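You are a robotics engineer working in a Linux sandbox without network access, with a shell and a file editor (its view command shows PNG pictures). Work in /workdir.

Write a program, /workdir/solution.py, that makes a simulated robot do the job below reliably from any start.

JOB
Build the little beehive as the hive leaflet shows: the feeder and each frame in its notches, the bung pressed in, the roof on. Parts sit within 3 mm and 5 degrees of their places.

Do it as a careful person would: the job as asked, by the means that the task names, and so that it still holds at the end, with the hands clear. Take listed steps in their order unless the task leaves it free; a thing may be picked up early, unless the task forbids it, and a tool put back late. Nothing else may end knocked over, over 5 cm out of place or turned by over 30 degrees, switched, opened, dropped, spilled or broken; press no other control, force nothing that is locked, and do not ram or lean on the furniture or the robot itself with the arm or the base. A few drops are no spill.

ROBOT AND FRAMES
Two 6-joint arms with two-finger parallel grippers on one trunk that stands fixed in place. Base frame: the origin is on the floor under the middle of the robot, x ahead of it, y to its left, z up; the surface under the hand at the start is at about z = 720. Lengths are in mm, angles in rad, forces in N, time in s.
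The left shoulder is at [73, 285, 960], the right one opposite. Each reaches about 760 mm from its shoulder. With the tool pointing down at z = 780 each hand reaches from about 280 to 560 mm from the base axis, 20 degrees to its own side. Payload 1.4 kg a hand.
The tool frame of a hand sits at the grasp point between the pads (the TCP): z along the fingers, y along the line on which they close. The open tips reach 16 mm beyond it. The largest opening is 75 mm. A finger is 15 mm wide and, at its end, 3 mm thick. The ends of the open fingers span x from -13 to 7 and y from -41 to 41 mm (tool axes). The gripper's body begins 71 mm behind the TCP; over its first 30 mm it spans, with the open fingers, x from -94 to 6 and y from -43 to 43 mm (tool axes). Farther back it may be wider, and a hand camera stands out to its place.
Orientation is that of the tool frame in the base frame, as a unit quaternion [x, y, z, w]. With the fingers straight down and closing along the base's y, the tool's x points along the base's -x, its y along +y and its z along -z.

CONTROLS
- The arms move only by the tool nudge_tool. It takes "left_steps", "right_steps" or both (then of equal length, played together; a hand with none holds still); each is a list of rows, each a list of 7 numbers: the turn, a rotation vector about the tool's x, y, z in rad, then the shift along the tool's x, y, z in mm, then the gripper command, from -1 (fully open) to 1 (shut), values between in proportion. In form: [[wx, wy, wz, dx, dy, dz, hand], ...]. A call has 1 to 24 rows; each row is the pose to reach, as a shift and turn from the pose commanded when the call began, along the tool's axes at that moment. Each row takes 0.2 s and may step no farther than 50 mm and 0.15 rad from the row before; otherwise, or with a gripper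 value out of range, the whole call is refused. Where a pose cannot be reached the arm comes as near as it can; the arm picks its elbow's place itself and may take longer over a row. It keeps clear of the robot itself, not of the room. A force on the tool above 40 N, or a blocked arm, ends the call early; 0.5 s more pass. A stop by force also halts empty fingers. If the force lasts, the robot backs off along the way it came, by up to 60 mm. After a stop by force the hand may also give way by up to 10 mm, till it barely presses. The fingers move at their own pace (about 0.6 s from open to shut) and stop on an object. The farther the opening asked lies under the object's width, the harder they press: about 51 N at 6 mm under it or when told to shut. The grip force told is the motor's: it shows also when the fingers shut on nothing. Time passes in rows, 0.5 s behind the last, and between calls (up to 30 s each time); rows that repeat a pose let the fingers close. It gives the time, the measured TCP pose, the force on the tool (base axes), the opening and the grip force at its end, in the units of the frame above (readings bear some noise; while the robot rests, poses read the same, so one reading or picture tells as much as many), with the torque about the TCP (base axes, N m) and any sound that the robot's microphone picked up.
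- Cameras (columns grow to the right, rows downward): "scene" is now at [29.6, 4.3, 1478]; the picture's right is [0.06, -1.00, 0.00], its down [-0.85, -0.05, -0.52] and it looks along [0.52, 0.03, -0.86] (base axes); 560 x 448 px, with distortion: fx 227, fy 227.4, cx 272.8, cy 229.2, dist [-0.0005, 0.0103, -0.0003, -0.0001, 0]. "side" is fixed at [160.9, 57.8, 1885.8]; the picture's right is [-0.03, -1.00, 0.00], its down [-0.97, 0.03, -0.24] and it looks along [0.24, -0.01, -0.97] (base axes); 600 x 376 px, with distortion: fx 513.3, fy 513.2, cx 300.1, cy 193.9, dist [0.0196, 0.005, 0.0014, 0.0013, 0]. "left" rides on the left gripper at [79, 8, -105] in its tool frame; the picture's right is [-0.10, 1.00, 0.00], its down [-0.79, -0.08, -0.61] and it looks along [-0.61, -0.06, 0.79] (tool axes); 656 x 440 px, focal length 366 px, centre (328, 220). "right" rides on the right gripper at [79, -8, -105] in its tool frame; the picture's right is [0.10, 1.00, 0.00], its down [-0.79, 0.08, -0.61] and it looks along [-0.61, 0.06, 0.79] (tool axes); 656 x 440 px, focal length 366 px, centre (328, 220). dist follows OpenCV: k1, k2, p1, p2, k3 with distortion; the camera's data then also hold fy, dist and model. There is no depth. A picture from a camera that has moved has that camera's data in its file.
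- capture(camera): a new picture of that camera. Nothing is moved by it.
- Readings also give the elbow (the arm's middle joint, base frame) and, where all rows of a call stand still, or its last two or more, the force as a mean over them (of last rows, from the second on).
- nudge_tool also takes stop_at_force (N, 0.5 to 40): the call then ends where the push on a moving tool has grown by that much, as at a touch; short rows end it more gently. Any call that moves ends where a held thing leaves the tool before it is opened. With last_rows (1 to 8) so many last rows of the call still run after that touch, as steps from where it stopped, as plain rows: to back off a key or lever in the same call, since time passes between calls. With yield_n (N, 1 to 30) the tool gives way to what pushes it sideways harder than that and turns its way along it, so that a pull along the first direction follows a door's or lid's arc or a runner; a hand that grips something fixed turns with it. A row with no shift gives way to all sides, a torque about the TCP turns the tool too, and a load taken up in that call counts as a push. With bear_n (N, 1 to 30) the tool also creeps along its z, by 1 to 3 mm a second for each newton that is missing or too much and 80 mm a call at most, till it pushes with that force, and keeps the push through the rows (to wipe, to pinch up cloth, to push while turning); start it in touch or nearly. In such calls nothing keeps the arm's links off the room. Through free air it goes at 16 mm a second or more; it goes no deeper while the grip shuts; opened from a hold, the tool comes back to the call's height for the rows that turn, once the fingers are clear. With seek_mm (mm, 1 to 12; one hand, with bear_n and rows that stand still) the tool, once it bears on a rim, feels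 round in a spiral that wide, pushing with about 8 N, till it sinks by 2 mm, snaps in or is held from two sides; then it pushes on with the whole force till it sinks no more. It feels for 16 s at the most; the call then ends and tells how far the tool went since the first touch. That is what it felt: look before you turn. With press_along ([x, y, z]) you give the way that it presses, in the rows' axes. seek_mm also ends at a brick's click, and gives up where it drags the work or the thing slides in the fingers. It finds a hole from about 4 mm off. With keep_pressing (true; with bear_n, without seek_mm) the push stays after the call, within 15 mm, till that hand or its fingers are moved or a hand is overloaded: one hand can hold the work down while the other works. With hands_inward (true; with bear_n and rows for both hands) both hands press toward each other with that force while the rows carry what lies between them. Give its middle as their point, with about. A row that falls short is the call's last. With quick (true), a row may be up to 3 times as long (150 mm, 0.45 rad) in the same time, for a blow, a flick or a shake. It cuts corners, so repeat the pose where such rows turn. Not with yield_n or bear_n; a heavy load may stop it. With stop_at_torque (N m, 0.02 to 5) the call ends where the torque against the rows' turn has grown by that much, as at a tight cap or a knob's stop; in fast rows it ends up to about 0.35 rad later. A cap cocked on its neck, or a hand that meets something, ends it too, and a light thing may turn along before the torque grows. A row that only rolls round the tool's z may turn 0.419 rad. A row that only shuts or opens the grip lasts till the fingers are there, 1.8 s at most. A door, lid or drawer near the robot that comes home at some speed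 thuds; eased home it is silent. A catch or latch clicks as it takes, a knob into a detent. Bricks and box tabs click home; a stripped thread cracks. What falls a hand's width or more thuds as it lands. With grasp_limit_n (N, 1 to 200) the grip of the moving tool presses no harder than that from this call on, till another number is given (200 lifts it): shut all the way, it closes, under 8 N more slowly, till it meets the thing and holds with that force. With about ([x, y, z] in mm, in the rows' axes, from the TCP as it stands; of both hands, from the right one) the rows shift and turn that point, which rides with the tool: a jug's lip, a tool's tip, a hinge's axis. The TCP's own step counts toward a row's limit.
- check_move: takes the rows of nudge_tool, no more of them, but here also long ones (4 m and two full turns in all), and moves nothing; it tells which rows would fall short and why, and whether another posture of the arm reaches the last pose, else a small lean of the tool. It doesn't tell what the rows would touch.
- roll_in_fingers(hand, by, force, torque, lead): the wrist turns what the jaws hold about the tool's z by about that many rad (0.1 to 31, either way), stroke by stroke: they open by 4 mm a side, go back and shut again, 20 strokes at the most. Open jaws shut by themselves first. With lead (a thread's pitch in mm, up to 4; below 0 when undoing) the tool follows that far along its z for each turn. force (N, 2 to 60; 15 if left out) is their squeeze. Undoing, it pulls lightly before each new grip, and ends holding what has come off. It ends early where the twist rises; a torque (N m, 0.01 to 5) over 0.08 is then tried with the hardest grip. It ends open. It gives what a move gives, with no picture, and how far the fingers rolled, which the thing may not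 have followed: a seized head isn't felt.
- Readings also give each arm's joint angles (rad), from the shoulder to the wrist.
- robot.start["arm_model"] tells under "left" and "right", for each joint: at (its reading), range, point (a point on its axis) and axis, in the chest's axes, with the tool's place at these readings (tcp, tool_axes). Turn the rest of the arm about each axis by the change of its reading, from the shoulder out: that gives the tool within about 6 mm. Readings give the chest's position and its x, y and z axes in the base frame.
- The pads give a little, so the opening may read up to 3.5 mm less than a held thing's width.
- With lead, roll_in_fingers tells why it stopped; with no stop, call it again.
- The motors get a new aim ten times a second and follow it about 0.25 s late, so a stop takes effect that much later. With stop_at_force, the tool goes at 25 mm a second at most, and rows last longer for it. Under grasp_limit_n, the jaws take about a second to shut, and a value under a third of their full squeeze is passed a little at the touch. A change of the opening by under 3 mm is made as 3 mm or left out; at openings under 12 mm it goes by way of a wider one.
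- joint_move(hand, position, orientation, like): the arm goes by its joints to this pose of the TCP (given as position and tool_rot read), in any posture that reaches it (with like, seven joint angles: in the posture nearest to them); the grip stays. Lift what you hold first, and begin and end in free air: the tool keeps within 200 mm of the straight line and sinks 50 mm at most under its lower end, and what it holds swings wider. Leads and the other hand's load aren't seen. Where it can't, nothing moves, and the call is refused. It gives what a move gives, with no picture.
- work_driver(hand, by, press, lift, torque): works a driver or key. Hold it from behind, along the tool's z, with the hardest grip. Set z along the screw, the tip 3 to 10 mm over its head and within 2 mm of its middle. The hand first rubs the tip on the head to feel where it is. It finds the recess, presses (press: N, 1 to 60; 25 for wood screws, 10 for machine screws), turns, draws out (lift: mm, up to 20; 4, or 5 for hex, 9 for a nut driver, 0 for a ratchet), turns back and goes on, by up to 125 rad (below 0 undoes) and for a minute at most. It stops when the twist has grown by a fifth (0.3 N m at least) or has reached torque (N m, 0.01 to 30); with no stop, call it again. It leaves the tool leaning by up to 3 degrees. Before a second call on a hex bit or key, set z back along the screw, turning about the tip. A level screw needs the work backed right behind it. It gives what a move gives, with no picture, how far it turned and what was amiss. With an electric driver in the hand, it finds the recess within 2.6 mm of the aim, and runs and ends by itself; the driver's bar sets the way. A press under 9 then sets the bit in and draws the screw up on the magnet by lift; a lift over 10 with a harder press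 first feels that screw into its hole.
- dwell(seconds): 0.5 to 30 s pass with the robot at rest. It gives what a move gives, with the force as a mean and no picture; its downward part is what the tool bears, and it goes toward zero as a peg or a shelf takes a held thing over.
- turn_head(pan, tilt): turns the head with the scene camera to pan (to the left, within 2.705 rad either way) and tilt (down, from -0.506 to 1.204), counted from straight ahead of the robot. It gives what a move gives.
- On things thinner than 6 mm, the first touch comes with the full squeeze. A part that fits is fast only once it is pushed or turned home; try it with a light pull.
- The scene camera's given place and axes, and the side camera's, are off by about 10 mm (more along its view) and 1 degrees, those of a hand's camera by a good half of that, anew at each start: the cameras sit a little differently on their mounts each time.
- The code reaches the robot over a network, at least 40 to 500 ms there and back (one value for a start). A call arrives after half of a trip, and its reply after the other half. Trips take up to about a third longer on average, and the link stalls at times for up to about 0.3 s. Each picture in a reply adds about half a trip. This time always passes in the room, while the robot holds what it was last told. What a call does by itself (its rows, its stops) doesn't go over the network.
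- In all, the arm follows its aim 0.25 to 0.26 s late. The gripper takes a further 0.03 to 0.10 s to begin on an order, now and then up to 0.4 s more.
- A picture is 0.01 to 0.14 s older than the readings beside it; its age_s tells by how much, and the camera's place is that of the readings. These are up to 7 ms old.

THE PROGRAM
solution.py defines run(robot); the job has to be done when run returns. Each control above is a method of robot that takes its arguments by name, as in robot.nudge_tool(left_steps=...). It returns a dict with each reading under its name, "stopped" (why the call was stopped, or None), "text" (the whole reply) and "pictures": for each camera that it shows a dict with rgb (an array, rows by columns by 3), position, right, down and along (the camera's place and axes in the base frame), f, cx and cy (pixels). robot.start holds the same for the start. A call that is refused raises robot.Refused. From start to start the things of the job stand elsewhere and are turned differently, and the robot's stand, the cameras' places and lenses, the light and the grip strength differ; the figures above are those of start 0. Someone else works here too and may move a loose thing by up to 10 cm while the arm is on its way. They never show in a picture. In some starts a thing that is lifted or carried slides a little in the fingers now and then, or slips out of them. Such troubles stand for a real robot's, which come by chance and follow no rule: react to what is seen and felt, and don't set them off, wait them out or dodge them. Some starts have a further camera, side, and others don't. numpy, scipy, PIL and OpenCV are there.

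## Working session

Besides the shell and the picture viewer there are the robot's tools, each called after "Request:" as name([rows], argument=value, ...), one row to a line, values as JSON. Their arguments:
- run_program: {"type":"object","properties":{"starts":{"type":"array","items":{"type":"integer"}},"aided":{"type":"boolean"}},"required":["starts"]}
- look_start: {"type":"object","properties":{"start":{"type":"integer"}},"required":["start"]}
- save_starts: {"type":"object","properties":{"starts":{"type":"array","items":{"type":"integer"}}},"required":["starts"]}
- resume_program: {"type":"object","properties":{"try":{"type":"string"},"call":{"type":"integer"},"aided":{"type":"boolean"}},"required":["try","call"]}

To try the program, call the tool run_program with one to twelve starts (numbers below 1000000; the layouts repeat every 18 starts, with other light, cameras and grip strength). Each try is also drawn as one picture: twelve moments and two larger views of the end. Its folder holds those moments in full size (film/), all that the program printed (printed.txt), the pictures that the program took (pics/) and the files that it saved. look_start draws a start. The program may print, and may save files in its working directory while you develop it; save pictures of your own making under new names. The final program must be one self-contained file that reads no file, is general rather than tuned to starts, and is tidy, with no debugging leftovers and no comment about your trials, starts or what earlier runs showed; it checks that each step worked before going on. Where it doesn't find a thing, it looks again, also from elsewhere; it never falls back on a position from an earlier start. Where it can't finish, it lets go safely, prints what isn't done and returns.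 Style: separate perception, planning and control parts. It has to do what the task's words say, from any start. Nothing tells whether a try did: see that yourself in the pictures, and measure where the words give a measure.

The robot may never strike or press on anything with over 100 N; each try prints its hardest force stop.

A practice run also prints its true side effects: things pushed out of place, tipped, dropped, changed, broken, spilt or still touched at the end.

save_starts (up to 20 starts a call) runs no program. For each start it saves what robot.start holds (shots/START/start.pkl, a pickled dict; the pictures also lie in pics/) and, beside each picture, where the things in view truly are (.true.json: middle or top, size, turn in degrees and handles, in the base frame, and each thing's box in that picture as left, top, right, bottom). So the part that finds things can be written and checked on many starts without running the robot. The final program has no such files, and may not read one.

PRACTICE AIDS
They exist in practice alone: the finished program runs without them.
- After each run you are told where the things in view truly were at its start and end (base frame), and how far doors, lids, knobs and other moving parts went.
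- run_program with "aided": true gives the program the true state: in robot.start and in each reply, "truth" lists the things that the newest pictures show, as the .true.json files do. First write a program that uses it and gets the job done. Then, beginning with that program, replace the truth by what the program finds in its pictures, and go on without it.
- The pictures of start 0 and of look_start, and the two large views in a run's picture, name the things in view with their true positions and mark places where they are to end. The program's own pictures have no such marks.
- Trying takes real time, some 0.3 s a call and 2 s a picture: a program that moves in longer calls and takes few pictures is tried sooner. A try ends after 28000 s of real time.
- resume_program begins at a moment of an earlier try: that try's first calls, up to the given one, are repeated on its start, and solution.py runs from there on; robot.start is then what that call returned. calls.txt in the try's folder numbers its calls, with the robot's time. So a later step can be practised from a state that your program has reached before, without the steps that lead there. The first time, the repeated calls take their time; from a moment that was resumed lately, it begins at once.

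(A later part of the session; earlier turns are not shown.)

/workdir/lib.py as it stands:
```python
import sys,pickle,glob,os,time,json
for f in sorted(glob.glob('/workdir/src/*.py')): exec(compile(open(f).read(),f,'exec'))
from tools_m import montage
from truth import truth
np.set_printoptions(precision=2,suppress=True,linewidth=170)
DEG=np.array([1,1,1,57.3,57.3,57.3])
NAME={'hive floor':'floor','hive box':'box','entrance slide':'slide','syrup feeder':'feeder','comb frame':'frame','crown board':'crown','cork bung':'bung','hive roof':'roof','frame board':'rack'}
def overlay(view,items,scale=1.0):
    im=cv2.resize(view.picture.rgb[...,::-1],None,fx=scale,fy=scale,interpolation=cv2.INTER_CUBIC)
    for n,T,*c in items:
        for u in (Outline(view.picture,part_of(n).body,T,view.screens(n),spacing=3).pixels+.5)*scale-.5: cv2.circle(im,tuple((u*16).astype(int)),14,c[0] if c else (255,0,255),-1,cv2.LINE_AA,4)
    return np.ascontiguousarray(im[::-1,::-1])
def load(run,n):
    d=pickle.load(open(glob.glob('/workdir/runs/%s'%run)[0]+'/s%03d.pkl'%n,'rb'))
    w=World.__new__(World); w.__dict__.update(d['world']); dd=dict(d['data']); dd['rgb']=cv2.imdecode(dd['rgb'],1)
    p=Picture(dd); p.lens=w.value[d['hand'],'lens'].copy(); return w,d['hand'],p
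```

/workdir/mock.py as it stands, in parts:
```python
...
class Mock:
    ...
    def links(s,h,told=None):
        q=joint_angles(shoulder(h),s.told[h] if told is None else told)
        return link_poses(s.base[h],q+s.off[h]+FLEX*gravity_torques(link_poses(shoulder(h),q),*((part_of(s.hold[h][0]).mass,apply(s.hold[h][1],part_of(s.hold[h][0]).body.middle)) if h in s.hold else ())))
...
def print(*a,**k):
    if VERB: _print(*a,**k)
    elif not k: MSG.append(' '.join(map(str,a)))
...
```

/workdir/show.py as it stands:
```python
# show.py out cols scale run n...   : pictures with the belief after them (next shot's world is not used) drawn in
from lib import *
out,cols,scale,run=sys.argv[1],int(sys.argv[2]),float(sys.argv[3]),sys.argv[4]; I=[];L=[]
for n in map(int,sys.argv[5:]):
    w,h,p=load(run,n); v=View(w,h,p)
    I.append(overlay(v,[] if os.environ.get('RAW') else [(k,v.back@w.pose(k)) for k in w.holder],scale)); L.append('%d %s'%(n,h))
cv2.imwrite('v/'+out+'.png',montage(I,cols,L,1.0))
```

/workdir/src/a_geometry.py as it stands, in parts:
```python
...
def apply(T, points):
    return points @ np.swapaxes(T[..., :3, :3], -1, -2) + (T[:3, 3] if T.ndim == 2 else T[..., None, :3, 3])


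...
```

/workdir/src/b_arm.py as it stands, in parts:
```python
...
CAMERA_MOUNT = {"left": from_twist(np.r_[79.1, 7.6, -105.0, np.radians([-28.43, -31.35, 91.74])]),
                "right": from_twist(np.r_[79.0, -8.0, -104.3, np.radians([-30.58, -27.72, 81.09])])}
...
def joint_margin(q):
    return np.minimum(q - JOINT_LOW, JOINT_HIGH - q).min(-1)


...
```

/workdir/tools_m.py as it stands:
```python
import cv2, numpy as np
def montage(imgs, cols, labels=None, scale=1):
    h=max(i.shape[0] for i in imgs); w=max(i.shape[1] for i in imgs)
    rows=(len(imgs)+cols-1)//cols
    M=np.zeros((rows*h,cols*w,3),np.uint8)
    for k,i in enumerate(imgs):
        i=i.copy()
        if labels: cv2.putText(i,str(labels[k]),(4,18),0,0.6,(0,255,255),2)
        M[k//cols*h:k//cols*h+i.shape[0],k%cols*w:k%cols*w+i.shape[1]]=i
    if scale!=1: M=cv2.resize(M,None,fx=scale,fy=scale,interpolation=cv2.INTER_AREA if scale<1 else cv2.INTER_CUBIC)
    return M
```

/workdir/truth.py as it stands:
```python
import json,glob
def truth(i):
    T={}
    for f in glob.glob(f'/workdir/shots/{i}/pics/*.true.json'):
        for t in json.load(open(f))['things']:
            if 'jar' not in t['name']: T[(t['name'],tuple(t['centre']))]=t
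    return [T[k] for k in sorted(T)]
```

View /workdir/v/a.png

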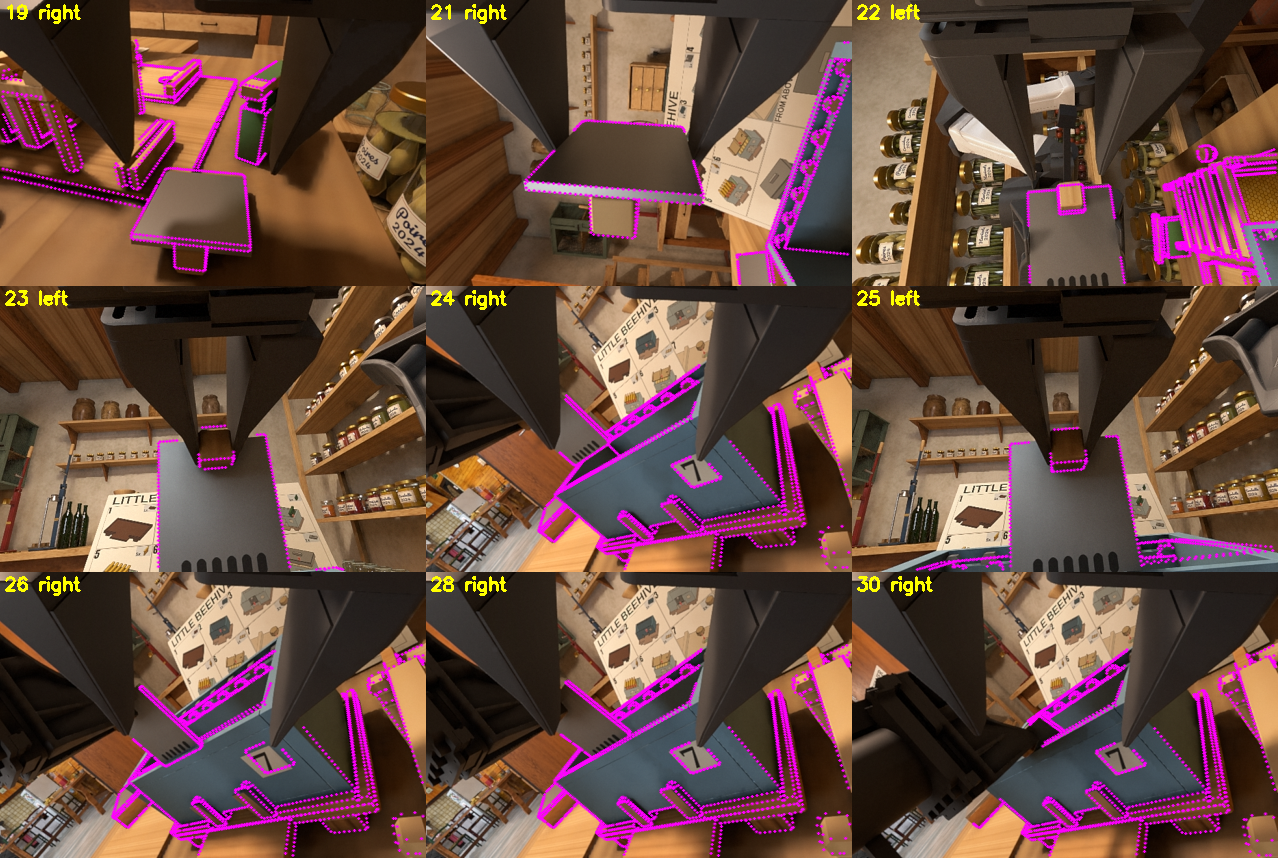

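```bash
cd /workdir && grep -v '^  go' runs/013_start7/log.txt | cut -c1-110 | awk '/PLAN frame 1/{f=1} f' | sed -n 1,48p; awk '$1>=14 && $1<=78' runs/013_start7/trace.txt | cut -c1-130
```

```text
PLAN frame 1 ['r w18 t39'] 1.2
shot 15 right call 39 t 54 real 213 cpu 11 mem 177
   see box True 0.69 n496 [ 0.1 -2.1  0.9  0.1  0.1 -0.3]
   see frame 1 True 0.82 n87 [ 4.3  2.5  1.1  0.2 -0.4 -0.4]
  line_up True [ 1.4 33.7] call 40
  line_up True [ 0.6 -0.6] call 42
  fingers right 0 17.0 59.4 [-0.9, -0.1, 0.1]
shot 16 right call 46 t 62 real 249 cpu 12 mem 177
   see frame 1 True 0.86 n69 [ 1.2 -0.2  1.1 -0.3  0.   0.3]
PLAN frame 1 ['r w18 t39'] 0.5
shot 17 right call 50 t 70 real 287 cpu 12 mem 177
   see box True 0.86 n281 [ 0.6  0.2  0.3 -0.2 -0.   0.2]
   see frame 1 True 0.75 n68 [-0.3  0.2  0.3  0.3  0.2 -0. ]
shot 18 left call 51 t 70 real 291 cpu 13 mem 177
   see box True 0.83 n274 [ 3.   1.9 -0.2  0.2 -0.4  0.3]
   see frame 1 True 0.80 n268 [-1.4 -0.5  0.3 -0.   0.5  0.1]
  line_up True [ 1.2 94. ] call 51
  line_up True [ 0.9 24.9] call 53
shot 19 right call 54 t 73 real 306 cpu 13 mem 177
   see box True 0.79 n316 [ 0.8  0.8  1.   0.2 -0.2  0.1]
   see frame 1 True 0.79 n54 [-0.2  0.1  0.2  0.2 -0.1 -0.1]
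shot 20 left call 55 t 73 real 310 cpu 14 mem 177
   see box True 0.81 n234 [ 0.  -0.1  0.1 -0.   0.   0. ]
   see frame 1 True 0.74 n115 [ 0.7 -0.3 -0.1 -0.1 -0.   0. ]
  line_up True [ 0.8 21.1] call 57
shot 21 right call 59 t 77 real 330 cpu 14 mem 177
   see box True 0.79 n265 [-0.5 -0.5 -0.6 -0.   0.2  0. ]
   see frame 1 True 0.91 n27 [ 0.1  0.2 -0.3 -0.  -0.5 -0.1]
shot 22 left call 60 t 77 real 334 cpu 14 mem 177
   see box True 0.85 n166 [-0.1 -0.1 -0.  -0.   0.  -0. ]
   see frame 1 True 0.82 n58 [-0.3 -0.2  0.2 -0.   0.1  0.2]
  misfit frame 1 [1.2 3.2] sd [0.3 0.2 0.2 0.3 0.2 0.2] [ 0.7 85.4 94.4]
shot 23 right call 62 t 79 real 343 cpu 15 mem 177
   see box True 0.78 n266 [ 0.3 -1.3 -0.9  0.   0.3 -0.1]
   see frame 1 True 0.92 n23 [ 0.   0.1  0.1 -0.   0.2 -0.1]
shot 24 left call 63 t 79 real 347 cpu 15 mem 177
   see box True 0.85 n161 [-0.1  0.   0.  -0.   0.  -0. ]
   see frame 1 True 0.82 n46 [-0.4 -0.2  0.2 -0.   0.1  0.2]
  misfit frame 1 [1.3 1.3] sd [0.5 0.2 0.2 0.3 0.2 0.2] [ 0.5 85.9 92.6]
  NOTE 64 stopped in row 1 (right hand): the force on the tool changed by as much as was a [] [1.1, -0.1, 0.2]
shot 25 right call 65 t 81 real 360 cpu 16 mem 177
   see box True 0.77 n265 [ 0.7 -1.5 -0.6  0.   0.2 -0.2]
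   see frame 1 True 0.91 n23 [ 0.1  0.1 -0.1 -0.  -0.1 -0.1]
shot 26 left call 66 t 81 real 365 cpu 16 mem 177
   see box True 0.83 n191 [-0.2 -0.1  0.   0.   0.  -0. ]
   see frame 1 True 0.82 n54 [-0.3 -0.4  0.3 -0.   0.1  0.2]
  misfit frame 1 [0.9 1.1] sd [0.3 0.2 0.2 0.4 0.2 0.2] [ 0.4 85.6 92.6]
  fingers right 27.0 26.9 0.0 [0.1, 0.4, 0.3]
14 l 1 t22.5 [279.3 347.8 850.5] lead [-1.2 -2.4 -2.3] [-0.3  0.3  0.2] F [-0.1  1.7  2.1] w 41.9 0.0 
15 l 8 t24.9 [277.7 338.6 807.1] lead [-0.4 -3.1 -1.9] [-0.3  0.3  0. ] F [-1.8  0.6  0.6] w 41.9 0.0 
16 l 1 t25.7 [279.1 337.3 805. ] lead [-0.8 -3.  -2.3] [-0.3  0.2 -0.2] F [-0.6  0.1  1. ] w 41.9 0.0 
17 l 3 t27.1 [279.2 336.5 804.4] lead [-0.9 -2.2 -1.7] [-0.2  0.3 -0.1] F [-1.3  1.8  1.4] w 13.8 58.6 
18 l 1 t27.8 [279.2 336.5 804.4] lead [-0.9 -2.2 -1.7] [-0.2  0.3 -0.1] F [-2.3  1.   0.6] w 13.8 59.1 
19 l 2 t28.8 [264.8 334.8 817.5] lead [13.7 -0.4  5.2] [ 0.3 -2.9 -0.3] F [ 1.8  0.9 -6. ] w 13.8 58.8 
21 l 1 t30.2 [266.6 334.9 843.3] lead [10.2 -1.1  4.6] [ 0.2 -2.4 -0.3] F [-2.   0.7 -5.4] w 13.8 59.4 
22 l 13 t33.4 [403.4  56.7 856.5] lead [ 9.4 -5.  10.2] [-0.8 -3.  -0.1] F [ 0.   0.9 -3.9] w 13.8 59.4 
23 l 2 t34.4 [403.7   3.4 857.5] lead [10.3 -4.5 11.8] [-0.9 -3.   0.1] F [-4.3  4.8 -3.9] w 13.8 59.0 
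24 r 12 t37.5 [ 302.2 -139.6  886.4] lead [-1.3 -0.4 -0.4] [-0.3 -0.   0. ] F [0.3 0.7 1.6] w 74.9 0.0 
27 l 1 t39.2 [405.    3.  849.7] lead [10.2 -5.  10. ] [-1.  -2.7  0.1] F [ 0.3 -0.2 -1.3] w 13.8 59.0 
30 l 6 t42.0 [405.6   2.5 827. ] lead [10.  -5.7  7.1] [-1.2 -2.7 -0. ] F [ 1.3 -1.1 -1.8] w 13.8 59.2 
33 l 3 t44.4 [410.8  -1.3 829.1] lead [ 4.8 -1.9  5. ] [-0.4 -1.3 -0.1] F [ 1.9 -0.9 -1. ] w 41.9 0.1 
34 l 3 t45.5 [410.7   9.  882.7] lead [2.  0.5 4.7] [-0.1 -0.6 -0.1] F [-0.2 -0.9 -1.2] w 41.9 0.1 
37 l 13 t49.8 [ 261.1  298.4 1104.6] lead [-1.8  0.8 -2.1] [-0.   0.1  0.3] F [ 0.5 -1.1  0.5] w 41.9 0.1 
38 r 16 t53.6 [ 316.9 -190.4  851.9] lead [0.7 0.2 1.2] [ 0.4  0.  -0.2] F [ 2.   2.1 -0.5] w 27.2 0.1 
40 r 2 t55.1 [ 335.5 -190.4  837.1] lead [ 1.9  1.5 -0. ] [ 0.1 -0.1  0.1] F [-1.7 -0.3  0.2] w 27.2 0.1 
41 r 6 t57.1 [ 355.4 -188.5  813.5] lead [ 2.   0.6 -0. ] [ 0.1 -0.2  0.3] F [-0.9 -0.4 -0.3] w 27.2 0.0 
42 r 1 t57.9 [ 357.4 -189.7  810.4] lead [1.9 0.9 0.7] [ 0.  -0.2  0.5] F [-1.6 -0.5  0.8] w 27.2 0.0 
43 r 3 t59.2 [ 359.  -189.3  810.9] lead [0.3 0.5 0.2] [ 0.1 -0.2  0.3] F [-1.5  0.7  0.4] w 17.0 58.8 
44 r 1 t60.0 [ 359.  -189.3  810.9] lead [0.3 0.5 0.2] [ 0.1 -0.2  0.3] F [-0.9 -0.1  0.1] w 17.0 59.4 
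45 r 7 t61.9 [ 357.4 -189.3  897.5] lead [1.8 0.2 4.3] [ 0.4 -0.9 -0. ] F [ 0.2  0.7 -1.6] w 17.0 59.3 
47 r 8 t64.6 [ 439.8  -59.9 1036.8] lead [0.4 1.7 2.3] [ 0.2 -0.7  0.1] F [-3.9 -4.3 -3.9] w 17.0 59.5 
48 r 7 t66.6 [462.1  85.  943.3] lead [ 0.5  2.5 -1.3] [-0.1 -0.4 -0.2] F [-5.4 -8.8 -3.3] w 17.0 58.8 
49 l 11 t69.6 [405.6 182.  946.2] lead [-0.9 -0.2 -2.2] [-0.2  0.5  0. ] F [-0.4  1.5  2.6] w 74.9 0.1 
52 r 4 t71.9 [464.   88.3 876.7] lead [-0.6  0.8 -3.4] [-0.5 -0.3 -0.1] F [0.1 0.8 1.2] w 17.0 58.9 
53 r 1 t72.7 [461.9  86.3 873.1] lead [ 0.6  1.4 -0.7] [-0.2 -0.3 -0.1] F [4.7 6.3 0.2] w 17.0 59.1 
56 r 1 t74.4 [462.5  86.2 872.2] lead [ 0.7  2.  -0.8] [ 0.  -0.4  0.1] F [ 0.  -0.3  0.1] w 17.0 58.8 
57 r 1 t75.2 [462.6  86.9 870.3] lead [0.9 1.8 0.3] [ 0.2 -0.5  0.1] F [-0.7 -1.5 -1.2] w 17.0 59.2 
58 r 5 t76.7 [463.8  87.1 851.4] lead [ 0.3  1.8 -4.4] [ 0.3 -0.2  0.4] F [ 0.  -0.6  1. ] w 17.0 59.6 
61 r 2 t78.7 [465.   86.5 849.4] lead [-1.5  2.  -7.6] [0.1 0.7 0.4] F [ 0.  -0.4  2.7] w 17.0 59.1 
64 r 1 t80.8 [465.4  86.2 849.9] lead [0. 0. 0.] [0. 0. 0.] F [ 0.4  0.  -0.3] w 17.0 58.7 STOP
67 r 3 t82.9 [465.5  85.9 850.1] lead [-0.1  0.3 -0.2] [0.1 0.1 0. ] F [0.1 0.4 0.3] w 26.9 0.0 
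68 r 3 t84.1 [431.1  85.5 886.9] lead [-1.5  0.7  4.6] [ 0.  -0.1 -0.1] F [5.7 7.6 0.2] w 26.9 0.0 
71 l 11 t87.9 [355.7 298.7 982.6] lead [-1.9 -0.8  0.1] [ 0.1  0.  -0.3] F [-0.8  0.3 -1.7] w 74.9 0.0 
72 l 4 t89.2 [ 257.8  298.9 1100.9] lead [-0.4 -0.7  0.5] [-0.3  0.7 -0.2] F [0.4 2.3 1.6] w 74.9 0.0 
73 r 5 t91.1 [421.9 -83.7 977.4] lead [1.3 0.8 3.1] [-0.2 -0.3  0.2] F [3.8 5.1 2.2] w 26.9 0.0 
74 r 6 t92.8 [ 331.9 -223.2  861.3] lead [-1.3 -0.9  1.8] [-0.1 -0.1  0.3] F [0.5 1.6 0.8] w 26.9 0.1 
76 r 2 t94.3 [ 341.6 -224.5  840. ] lead [-1.1 -0.6  0.2] [0.1 0.2 0.2] F [-0.9  0.6  2.1] w 26.9 0.0 
77 r 6 t96.2 [ 354.5 -224.5  812.5] lead [ 0.7 -0.3  0.9] [-0.1 -0.   0.1] F [-0.6  0.5  0.1] w 26.9 0.1 
78 r 1 t97.0 [ 355.  -225.3  808.8] lead [3.5 0.7 2.7] [-0.3 -0.4  0.1] F [-1.2  0.   0.6] w 26.9 0.0 
```

```bash
cd /workdir && grep -v '^  go' runs/013_start3/log.txt | cut -c1-130 | awk '/PLAN crown/{f=1} f' | sed -n 1,52p; awk '$1>=92 && $1<=118' runs/013_start3/trace.txt | cut -c1-130; echo; grep -v '^  go' runs/013_start13/log.txt | cut -c1-130 | awk '/PLAN crown/{f=1} f' | grep -v shot | sed -n 1,40p
```

```text
PLAN crown ['r w13 t20'] 1.2
shot 25 right call 73 t 114 real 523 cpu 17 mem 176
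   see crown True 0.72 n334 [ 0.6 -3.4 -1.4  0.3 -0.6  0. ]
  line_up True [ 0.6 30.2] call 75
  line_up True [ 0.2 -0.1] call 77
  fingers right 0 13.5 58.2 [-2.3, 0.3, 0.5]
shot 26 right call 81 t 124 real 570 cpu 17 mem 176
   see crown True 0.70 n219 [-0.2 -0.3  0.6 -0.2 -0.1  0. ]
PLAN crown ['r w13 t19'] 0.7
shot 27 right call 85 t 132 real 616 cpu 19 mem 176
   see box True 0.79 n22 [ 1.5  0.1  1.5  0.1 -0.2  0. ]
   see crown True 0.68 n290 [-0.3 -0.1  1.1 -0.3  0.5 -0.3]
shot 28 left call 86 t 132 real 622 cpu 19 mem 176
   see box True 0.84 n277 [ 1.8 -0.1 -0.3  0.   0.   0.3]
   see crown True 0.69 n391 [-0.6 -0.2  0.6 -0.1 -0.3 -0. ]
  line_up True [ 2.9 24.1] call 86
  line_up True [0.8 7.6] call 88
shot 29 right call 89 t 136 real 638 cpu 19 mem 176
   see box None 0.84 n10 [ 0.2  0.   0.1  0.  -0.  -0. ]
   see crown True 0.67 n289 [ 0.  -0.1  0.1  0.   0.  -0.1]
shot 30 left call 90 t 136 real 642 cpu 20 mem 176
   see box True 0.82 n261 [0.2 0.  0.2 0.1 0.  0. ]
   see crown True 0.68 n391 [-0.3  0.1 -0.6 -0.1 -0.1  0. ]
  line_up True [0.8 5.9] call 92
shot 31 right call 94 t 141 real 664 cpu 20 mem 176
   see box None 0.00 n0 [ 0.  0. -0.  0.  0.  0.]
   see crown True 0.72 n290 [-0.1 -0.   0.1  0.   0.1  0.1]
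shot 32 left call 95 t 141 real 669 cpu 20 mem 176
   see box True 0.87 n180 [ 0.1 -0.  -0.1  0.   0.   0. ]
   see crown True 0.63 n394 [-0.6  0.8  0.1 -0.  -0.2  0. ]
  misfit crown [1.5 2.1] sd [0.4 0.3 0.3 0.1 0.1 0.1] [ -1.5   0.2 106.9]
shot 33 right call 97 t 144 real 682 cpu 21 mem 176
   see box None 0.95 n16 [ 0.4  0.5  0.1  0.1 -0.1 -0.1]
   see crown True 0.71 n289 [-0.1 -0.   0.1 -0.   0.1  0. ]
shot 34 left call 98 t 144 real 689 cpu 21 mem 176
   see box True 0.78 n180 [ 0.   0.  -0.1 -0.   0.   0.1]
   see crown True 0.68 n388 [-0.6  0.8  0.2 -0.2 -0.3  0. ]
  misfit crown [0.7 0.9] sd [0.4 0.3 0.3 0.1 0.2 0.1] [ -0.3   0.6 105.5]
  fingers right 37.4 37.5 0.0 [-1.5, -1.5, 0.6]
shot 35 right call 101 t 148 real 706 cpu 22 mem 176
   see box None 0.00 n0 [ 0.  0. -0.  0.  0.  0.]
   see crown True 0.72 n354 [ 0.3  0.8 -1.2  0.1 -0.3  0.6]
shot 36 left call 102 t 148 real 710 cpu 22 mem 176
   see box True 0.81 n158 [ 0.1 -0.1 -0.1 -0.   0.   0.1]
   see crown True 0.61 n468 [-0.3 -0.3  0.2 -0.2  0.2 -0.2]
  misfit crown [1.1 0.1] sd [0.3 0.2 0.3 0.1 0.1 0.1] [ -0.3   1.  104.6]
PLAN bung ['r w32 t20'] 0.8
shot 37 right call 106 t 160 real 748 cpu 25 mem 176
   see rack False 0.53 n222 [-0.8 -1.  -1.3  0.2  0.2  0. ]
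   see bung True 0.82 n86 [ 0.4  2.1 -3.8  0.2  0.3  0.4]
  line_up False [ 3.4 48.5] call 114
PRINT the right fingers met something on their way to the bung
92 r 1 t139.7 [416.8  51.7 889.6] lead [2.8 1.1 8.9] [ 0.9 -1.  -0.2] F [ 1.7  2.8 -1.4] w 13.5 58.2 
93 r 2 t140.9 [416.   51.5 885.9] lead [4.  1.5 4.2] [ 0.8 -0.9 -0.3] F [1.3 0.8 0.3] w 13.5 57.7 
96 r 2 t143.8 [417.7  51.4 884.4] lead [4.2 1.1 0.9] [ 0.5 -0.6 -0.3] F [2.6 2.8 0.1] w 13.5 57.7 
99 r 3 t147.1 [418.7  52.3 885.8] lead [ 3.2  0.2 -0.5] [ 0.2 -0.4 -0.2] F [-1.5 -1.5  0.6] w 37.5 0.0 
100 r 3 t148.5 [402.6  50.8 932. ] lead [-0.4  0.3  4.5] [ 0.2 -0.8  0.1] F [4.4 4.2 0.3] w 37.5 0.0 
103 l 5 t154.3 [ 271.2  301.8 1104.9] lead [ 0.3  0.8 -1.1] [ 0.  -0.   0.2] F [-0.9 -1.2 -4.8] w 74.7 0.1 
104 r 9 t157.0 [ 456.8 -277.9  956.5] lead [-0.8 -0.9  1.9] [ 0.  -0.2  0.1] F [5.9 1.5 1.6] w 37.5 0.0 
105 r 9 t159.6 [ 229.7 -446.8  803. ] lead [-2.   0.1 -0.1] [ 0.2 -0.4 -0.1] F [ 2.1 -1.2  1. ] w 45.6 0.2 
107 r 2 t161.5 [ 229.8 -450.5  792.8] lead [ -1.8  -2.8 -16.7] [ 0.3 -0.3  0.2] F [0.2 0.1 1.8] w 45.6 0.1 
108 r 1 t162.5 [ 229.8 -450.5  792.8] lead [ -4.1  -1.5 -18.7] [ 0.4 -0.1  0.4] F [ 0.6 -0.4  1. ] w 45.6 0.1 
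109 r 1 t163.5 [ 229.8 -450.4  792.8] lead [ -6.5  -0.3 -20.7] [0.4 0.  0.6] F [-0.2  0.5  1.1] w 45.6 0.0 
110 r 1 t164.6 [ 229.7 -450.4  792.8] lead [ -8.8   0.9 -22.7] [0.5 0.1 0.9] F [-0.3  0.4  1.7] w 45.6 0.1 
111 r 1 t165.7 [ 229.7 -450.4  792.8] lead [-11.1   2.  -24.7] [0.5 0.2 1.1] F [1.  0.4 0.7] w 45.6 0.2 
112 r 1 t166.7 [ 229.7 -450.4  792.8] lead [-13.4   3.2 -26.7] [0.4 0.3 1.4] F [0.  0.  1.3] w 45.6 0.1 
113 r 1 t167.7 [ 229.6 -450.4  792.7] lead [-15.7   4.4 -28.6] [0.4 0.4 1.6] F [0.4 0.6 1.5] w 45.6 0.1 
114 r 1 t168.7 [ 229.8 -450.2  792.7] lead [-18.1   5.3 -30.5] [0.3 0.4 1.8] F [0.4 0.3 0.7] w 45.6 0.1 
115 r 8 t169.7 [ 229.8 -450.2  792.7] lead [-12.9  -5.9 -74.1] [0.3 0.6 2.1] F [-0.7  0.   0.6] w 45.6 0.1 
116 r 1 t170.7 [ 226.7 -448.1  796.9] lead [-13.8  -4.9 -73.2] [0.2 0.7 2.3] F [ 1.9 -1.  -0.8] w 45.6 0.1 
117 r 1 t173.9 [ 225.7 -447.1  797.7] lead [-13.8  -4.7 -73.2] [0.3 0.7 2.4] F [ 0.6 -1.6  2.1] w 45.6 0.1 

PLAN crown ['r w13 t19'] 1.3
   see rack False 0.62 n138 [ 1.9 -4.6  0.5 -0.6 -1.3  0.3]
   see crown False 0.48 n452 [ 5.  -8.4  2.6  1.3  0.5  0.4]
  sight crown 0.62:89(517,-297,744|-92/1) 0.60:79(517,-297,745|87/1) 0.59:60(402,-292,742|87/0)
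   see rack True 0.65 n104 [ -6.5 -11.2   0.   -1.8   0.3  -0.2]
  sight crown 0.69:240(519,-294,745|-91/2) 0.68:227(520,-293,747|87/1) 0.68:226(519,-294,745|88/2)
PLAN crown ['r w13 t19'] 1.3
   see rack False 0.54 n122 [ 3.2  1.7 -2.7  0.7 -0.8 -0.5]
   see crown False 0.63 n366 [-4.5  1.3  1.2 -0.4 -0.1  0. ]
  sight crown 0.64:75(519,-291,745|-91/1) 0.63:71(520,-290,746|88/1) 0.65:48(522,-273,731|-91/2)
   see crown True 0.62 n364 [-2.1  0.7  0.7  0.1 -0.   0. ]
  line_up True [ 1.2 34.4] call 51
  line_up True [ 0.5 -0.2] call 53
  fingers right 0 13.5 52.2 [0.8, 0.5, 1.2]
   see crown False 0.53 n309 [ 3.3 -0.   0.5  0.1  0.8  0.1]
   see crown True 0.58 n310 [ 4.1 -0.   0.   0.1  0.4 -0.1]
PLAN crown ['r w13 t20'] 0.6
   see box True 0.55 n48 [ 1.5  0.2  0.5 -0.1  0.1  0.1]
   see crown False 0.53 n296 [-2.6 -0.2 -4.1  0.1  1.2  0.3]
   see crown True 0.65 n301 [-2.3 -0.4 -5.4 -0.3  1.8  0.2]
   see box True 0.70 n424 [ 1.6 -1.6  1.3  0.2 -0.1  0. ]
   see crown False 0.48 n387 [-0.4  0.5 -2.1 -0.   0.2  0. ]
  line_up True [ 2.2 11.9] call 64
  line_up True [ 1.7 11.8] call 65
   see box None 0.99 n12 [-0. -0. -0. -0.  0. -0.]
   see crown True 0.65 n302 [ 0.  -0.1  0.   0.1 -0.1 -0. ]
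   see box True 0.76 n386 [-0.1 -0.1 -0.1  0.1  0.1 -0. ]
   see crown False 0.51 n405 [-0.7  0.2 -1.7 -0.2  0.2 -0.1]
  line_up False [ 0.8 10.8] call 74
  NOTE 75 stopped in row 3 (right hand): the force on the tool changed by as much as was a [] [0.4, 1.0, -0.1] [-2.8, -2.4, -2.4]
   see box None 0.98 n11 [ 0.2  0.1  0.1  0.  -0.  -0.1]
   see crown True 0.66 n302 [ 0.2 -0.1 -0.  -0.1 -0.3 -0. ]
   see box True 0.66 n374 [0.2 0.3 0.3 0.  0.1 0. ]
   see crown False 0.53 n419 [-1.4  3.3 -1.2  0.4  0.5  1.1]
  misfit crown [2.1 9.4] sd [3.7 3.8 2.1 0.9 0.9 0.7] [  1.5   1.7 112.8]
  NOTE 78 stopped in row 3 (right hand): the force on the tool changed by as much as was a [] [-0.2, 0.3, 0.1] [-1.8, -2.3, -1.7]
   see box None 0.98 n11 [-0.   0.2 -0.   0.   0.  -0.1]
   see crown True 0.63 n304 [ 1.   0.1 -0.8  0.  -1.1  0.1]
   see box True 0.67 n359 [0.5 0.4 0.  0.  0.  0.1]
   see crown False 0.51 n428 [ 2.8  2.  -4.   0.3  0.1  0.9]
```

```bash
cd /workdir && export OMP_NUM_THREADS=1 OPENBLAS_NUM_THREADS=1; cat > v/t.py <<'E'
import sys; sys.path.insert(0,'/workdir')
from lib import *
w,h,p=load('013_start3',38); print(w.reading[h],joint_margin(w.reading[h])); L=w.links(h); print(L[:,:3,3]); print(apply(L[-1],CAMERA_MOUNT[h][:3,3]), L[-1][:3,:3])
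E
python v/t.py; python show.py a 2 0.97 013_start3 25 28 30 36; RAW=1 python show.py b 2 0.97 013_start3 25 28 35 38
```

```text
[-0.66 -0.03  2.67  0.16 -0.15 -0.27] 0.3801162235360507
[[  57.39 -303.9   957.17]
 [  73.07 -316.31  957.38]
 [  63.56 -313.05 1221.19]
 [ 199.59 -417.7  1036.34]
 [ 219.65 -432.45  966.66]
 [ 219.65 -432.45  966.66]
 [ 229.06 -446.94  795.5 ]]
[ 161.56 -358.93  865.37] [[-0.52  0.84  0.19]
 [ 0.78  0.55 -0.29]
 [-0.35 -0.   -0.94]]
```

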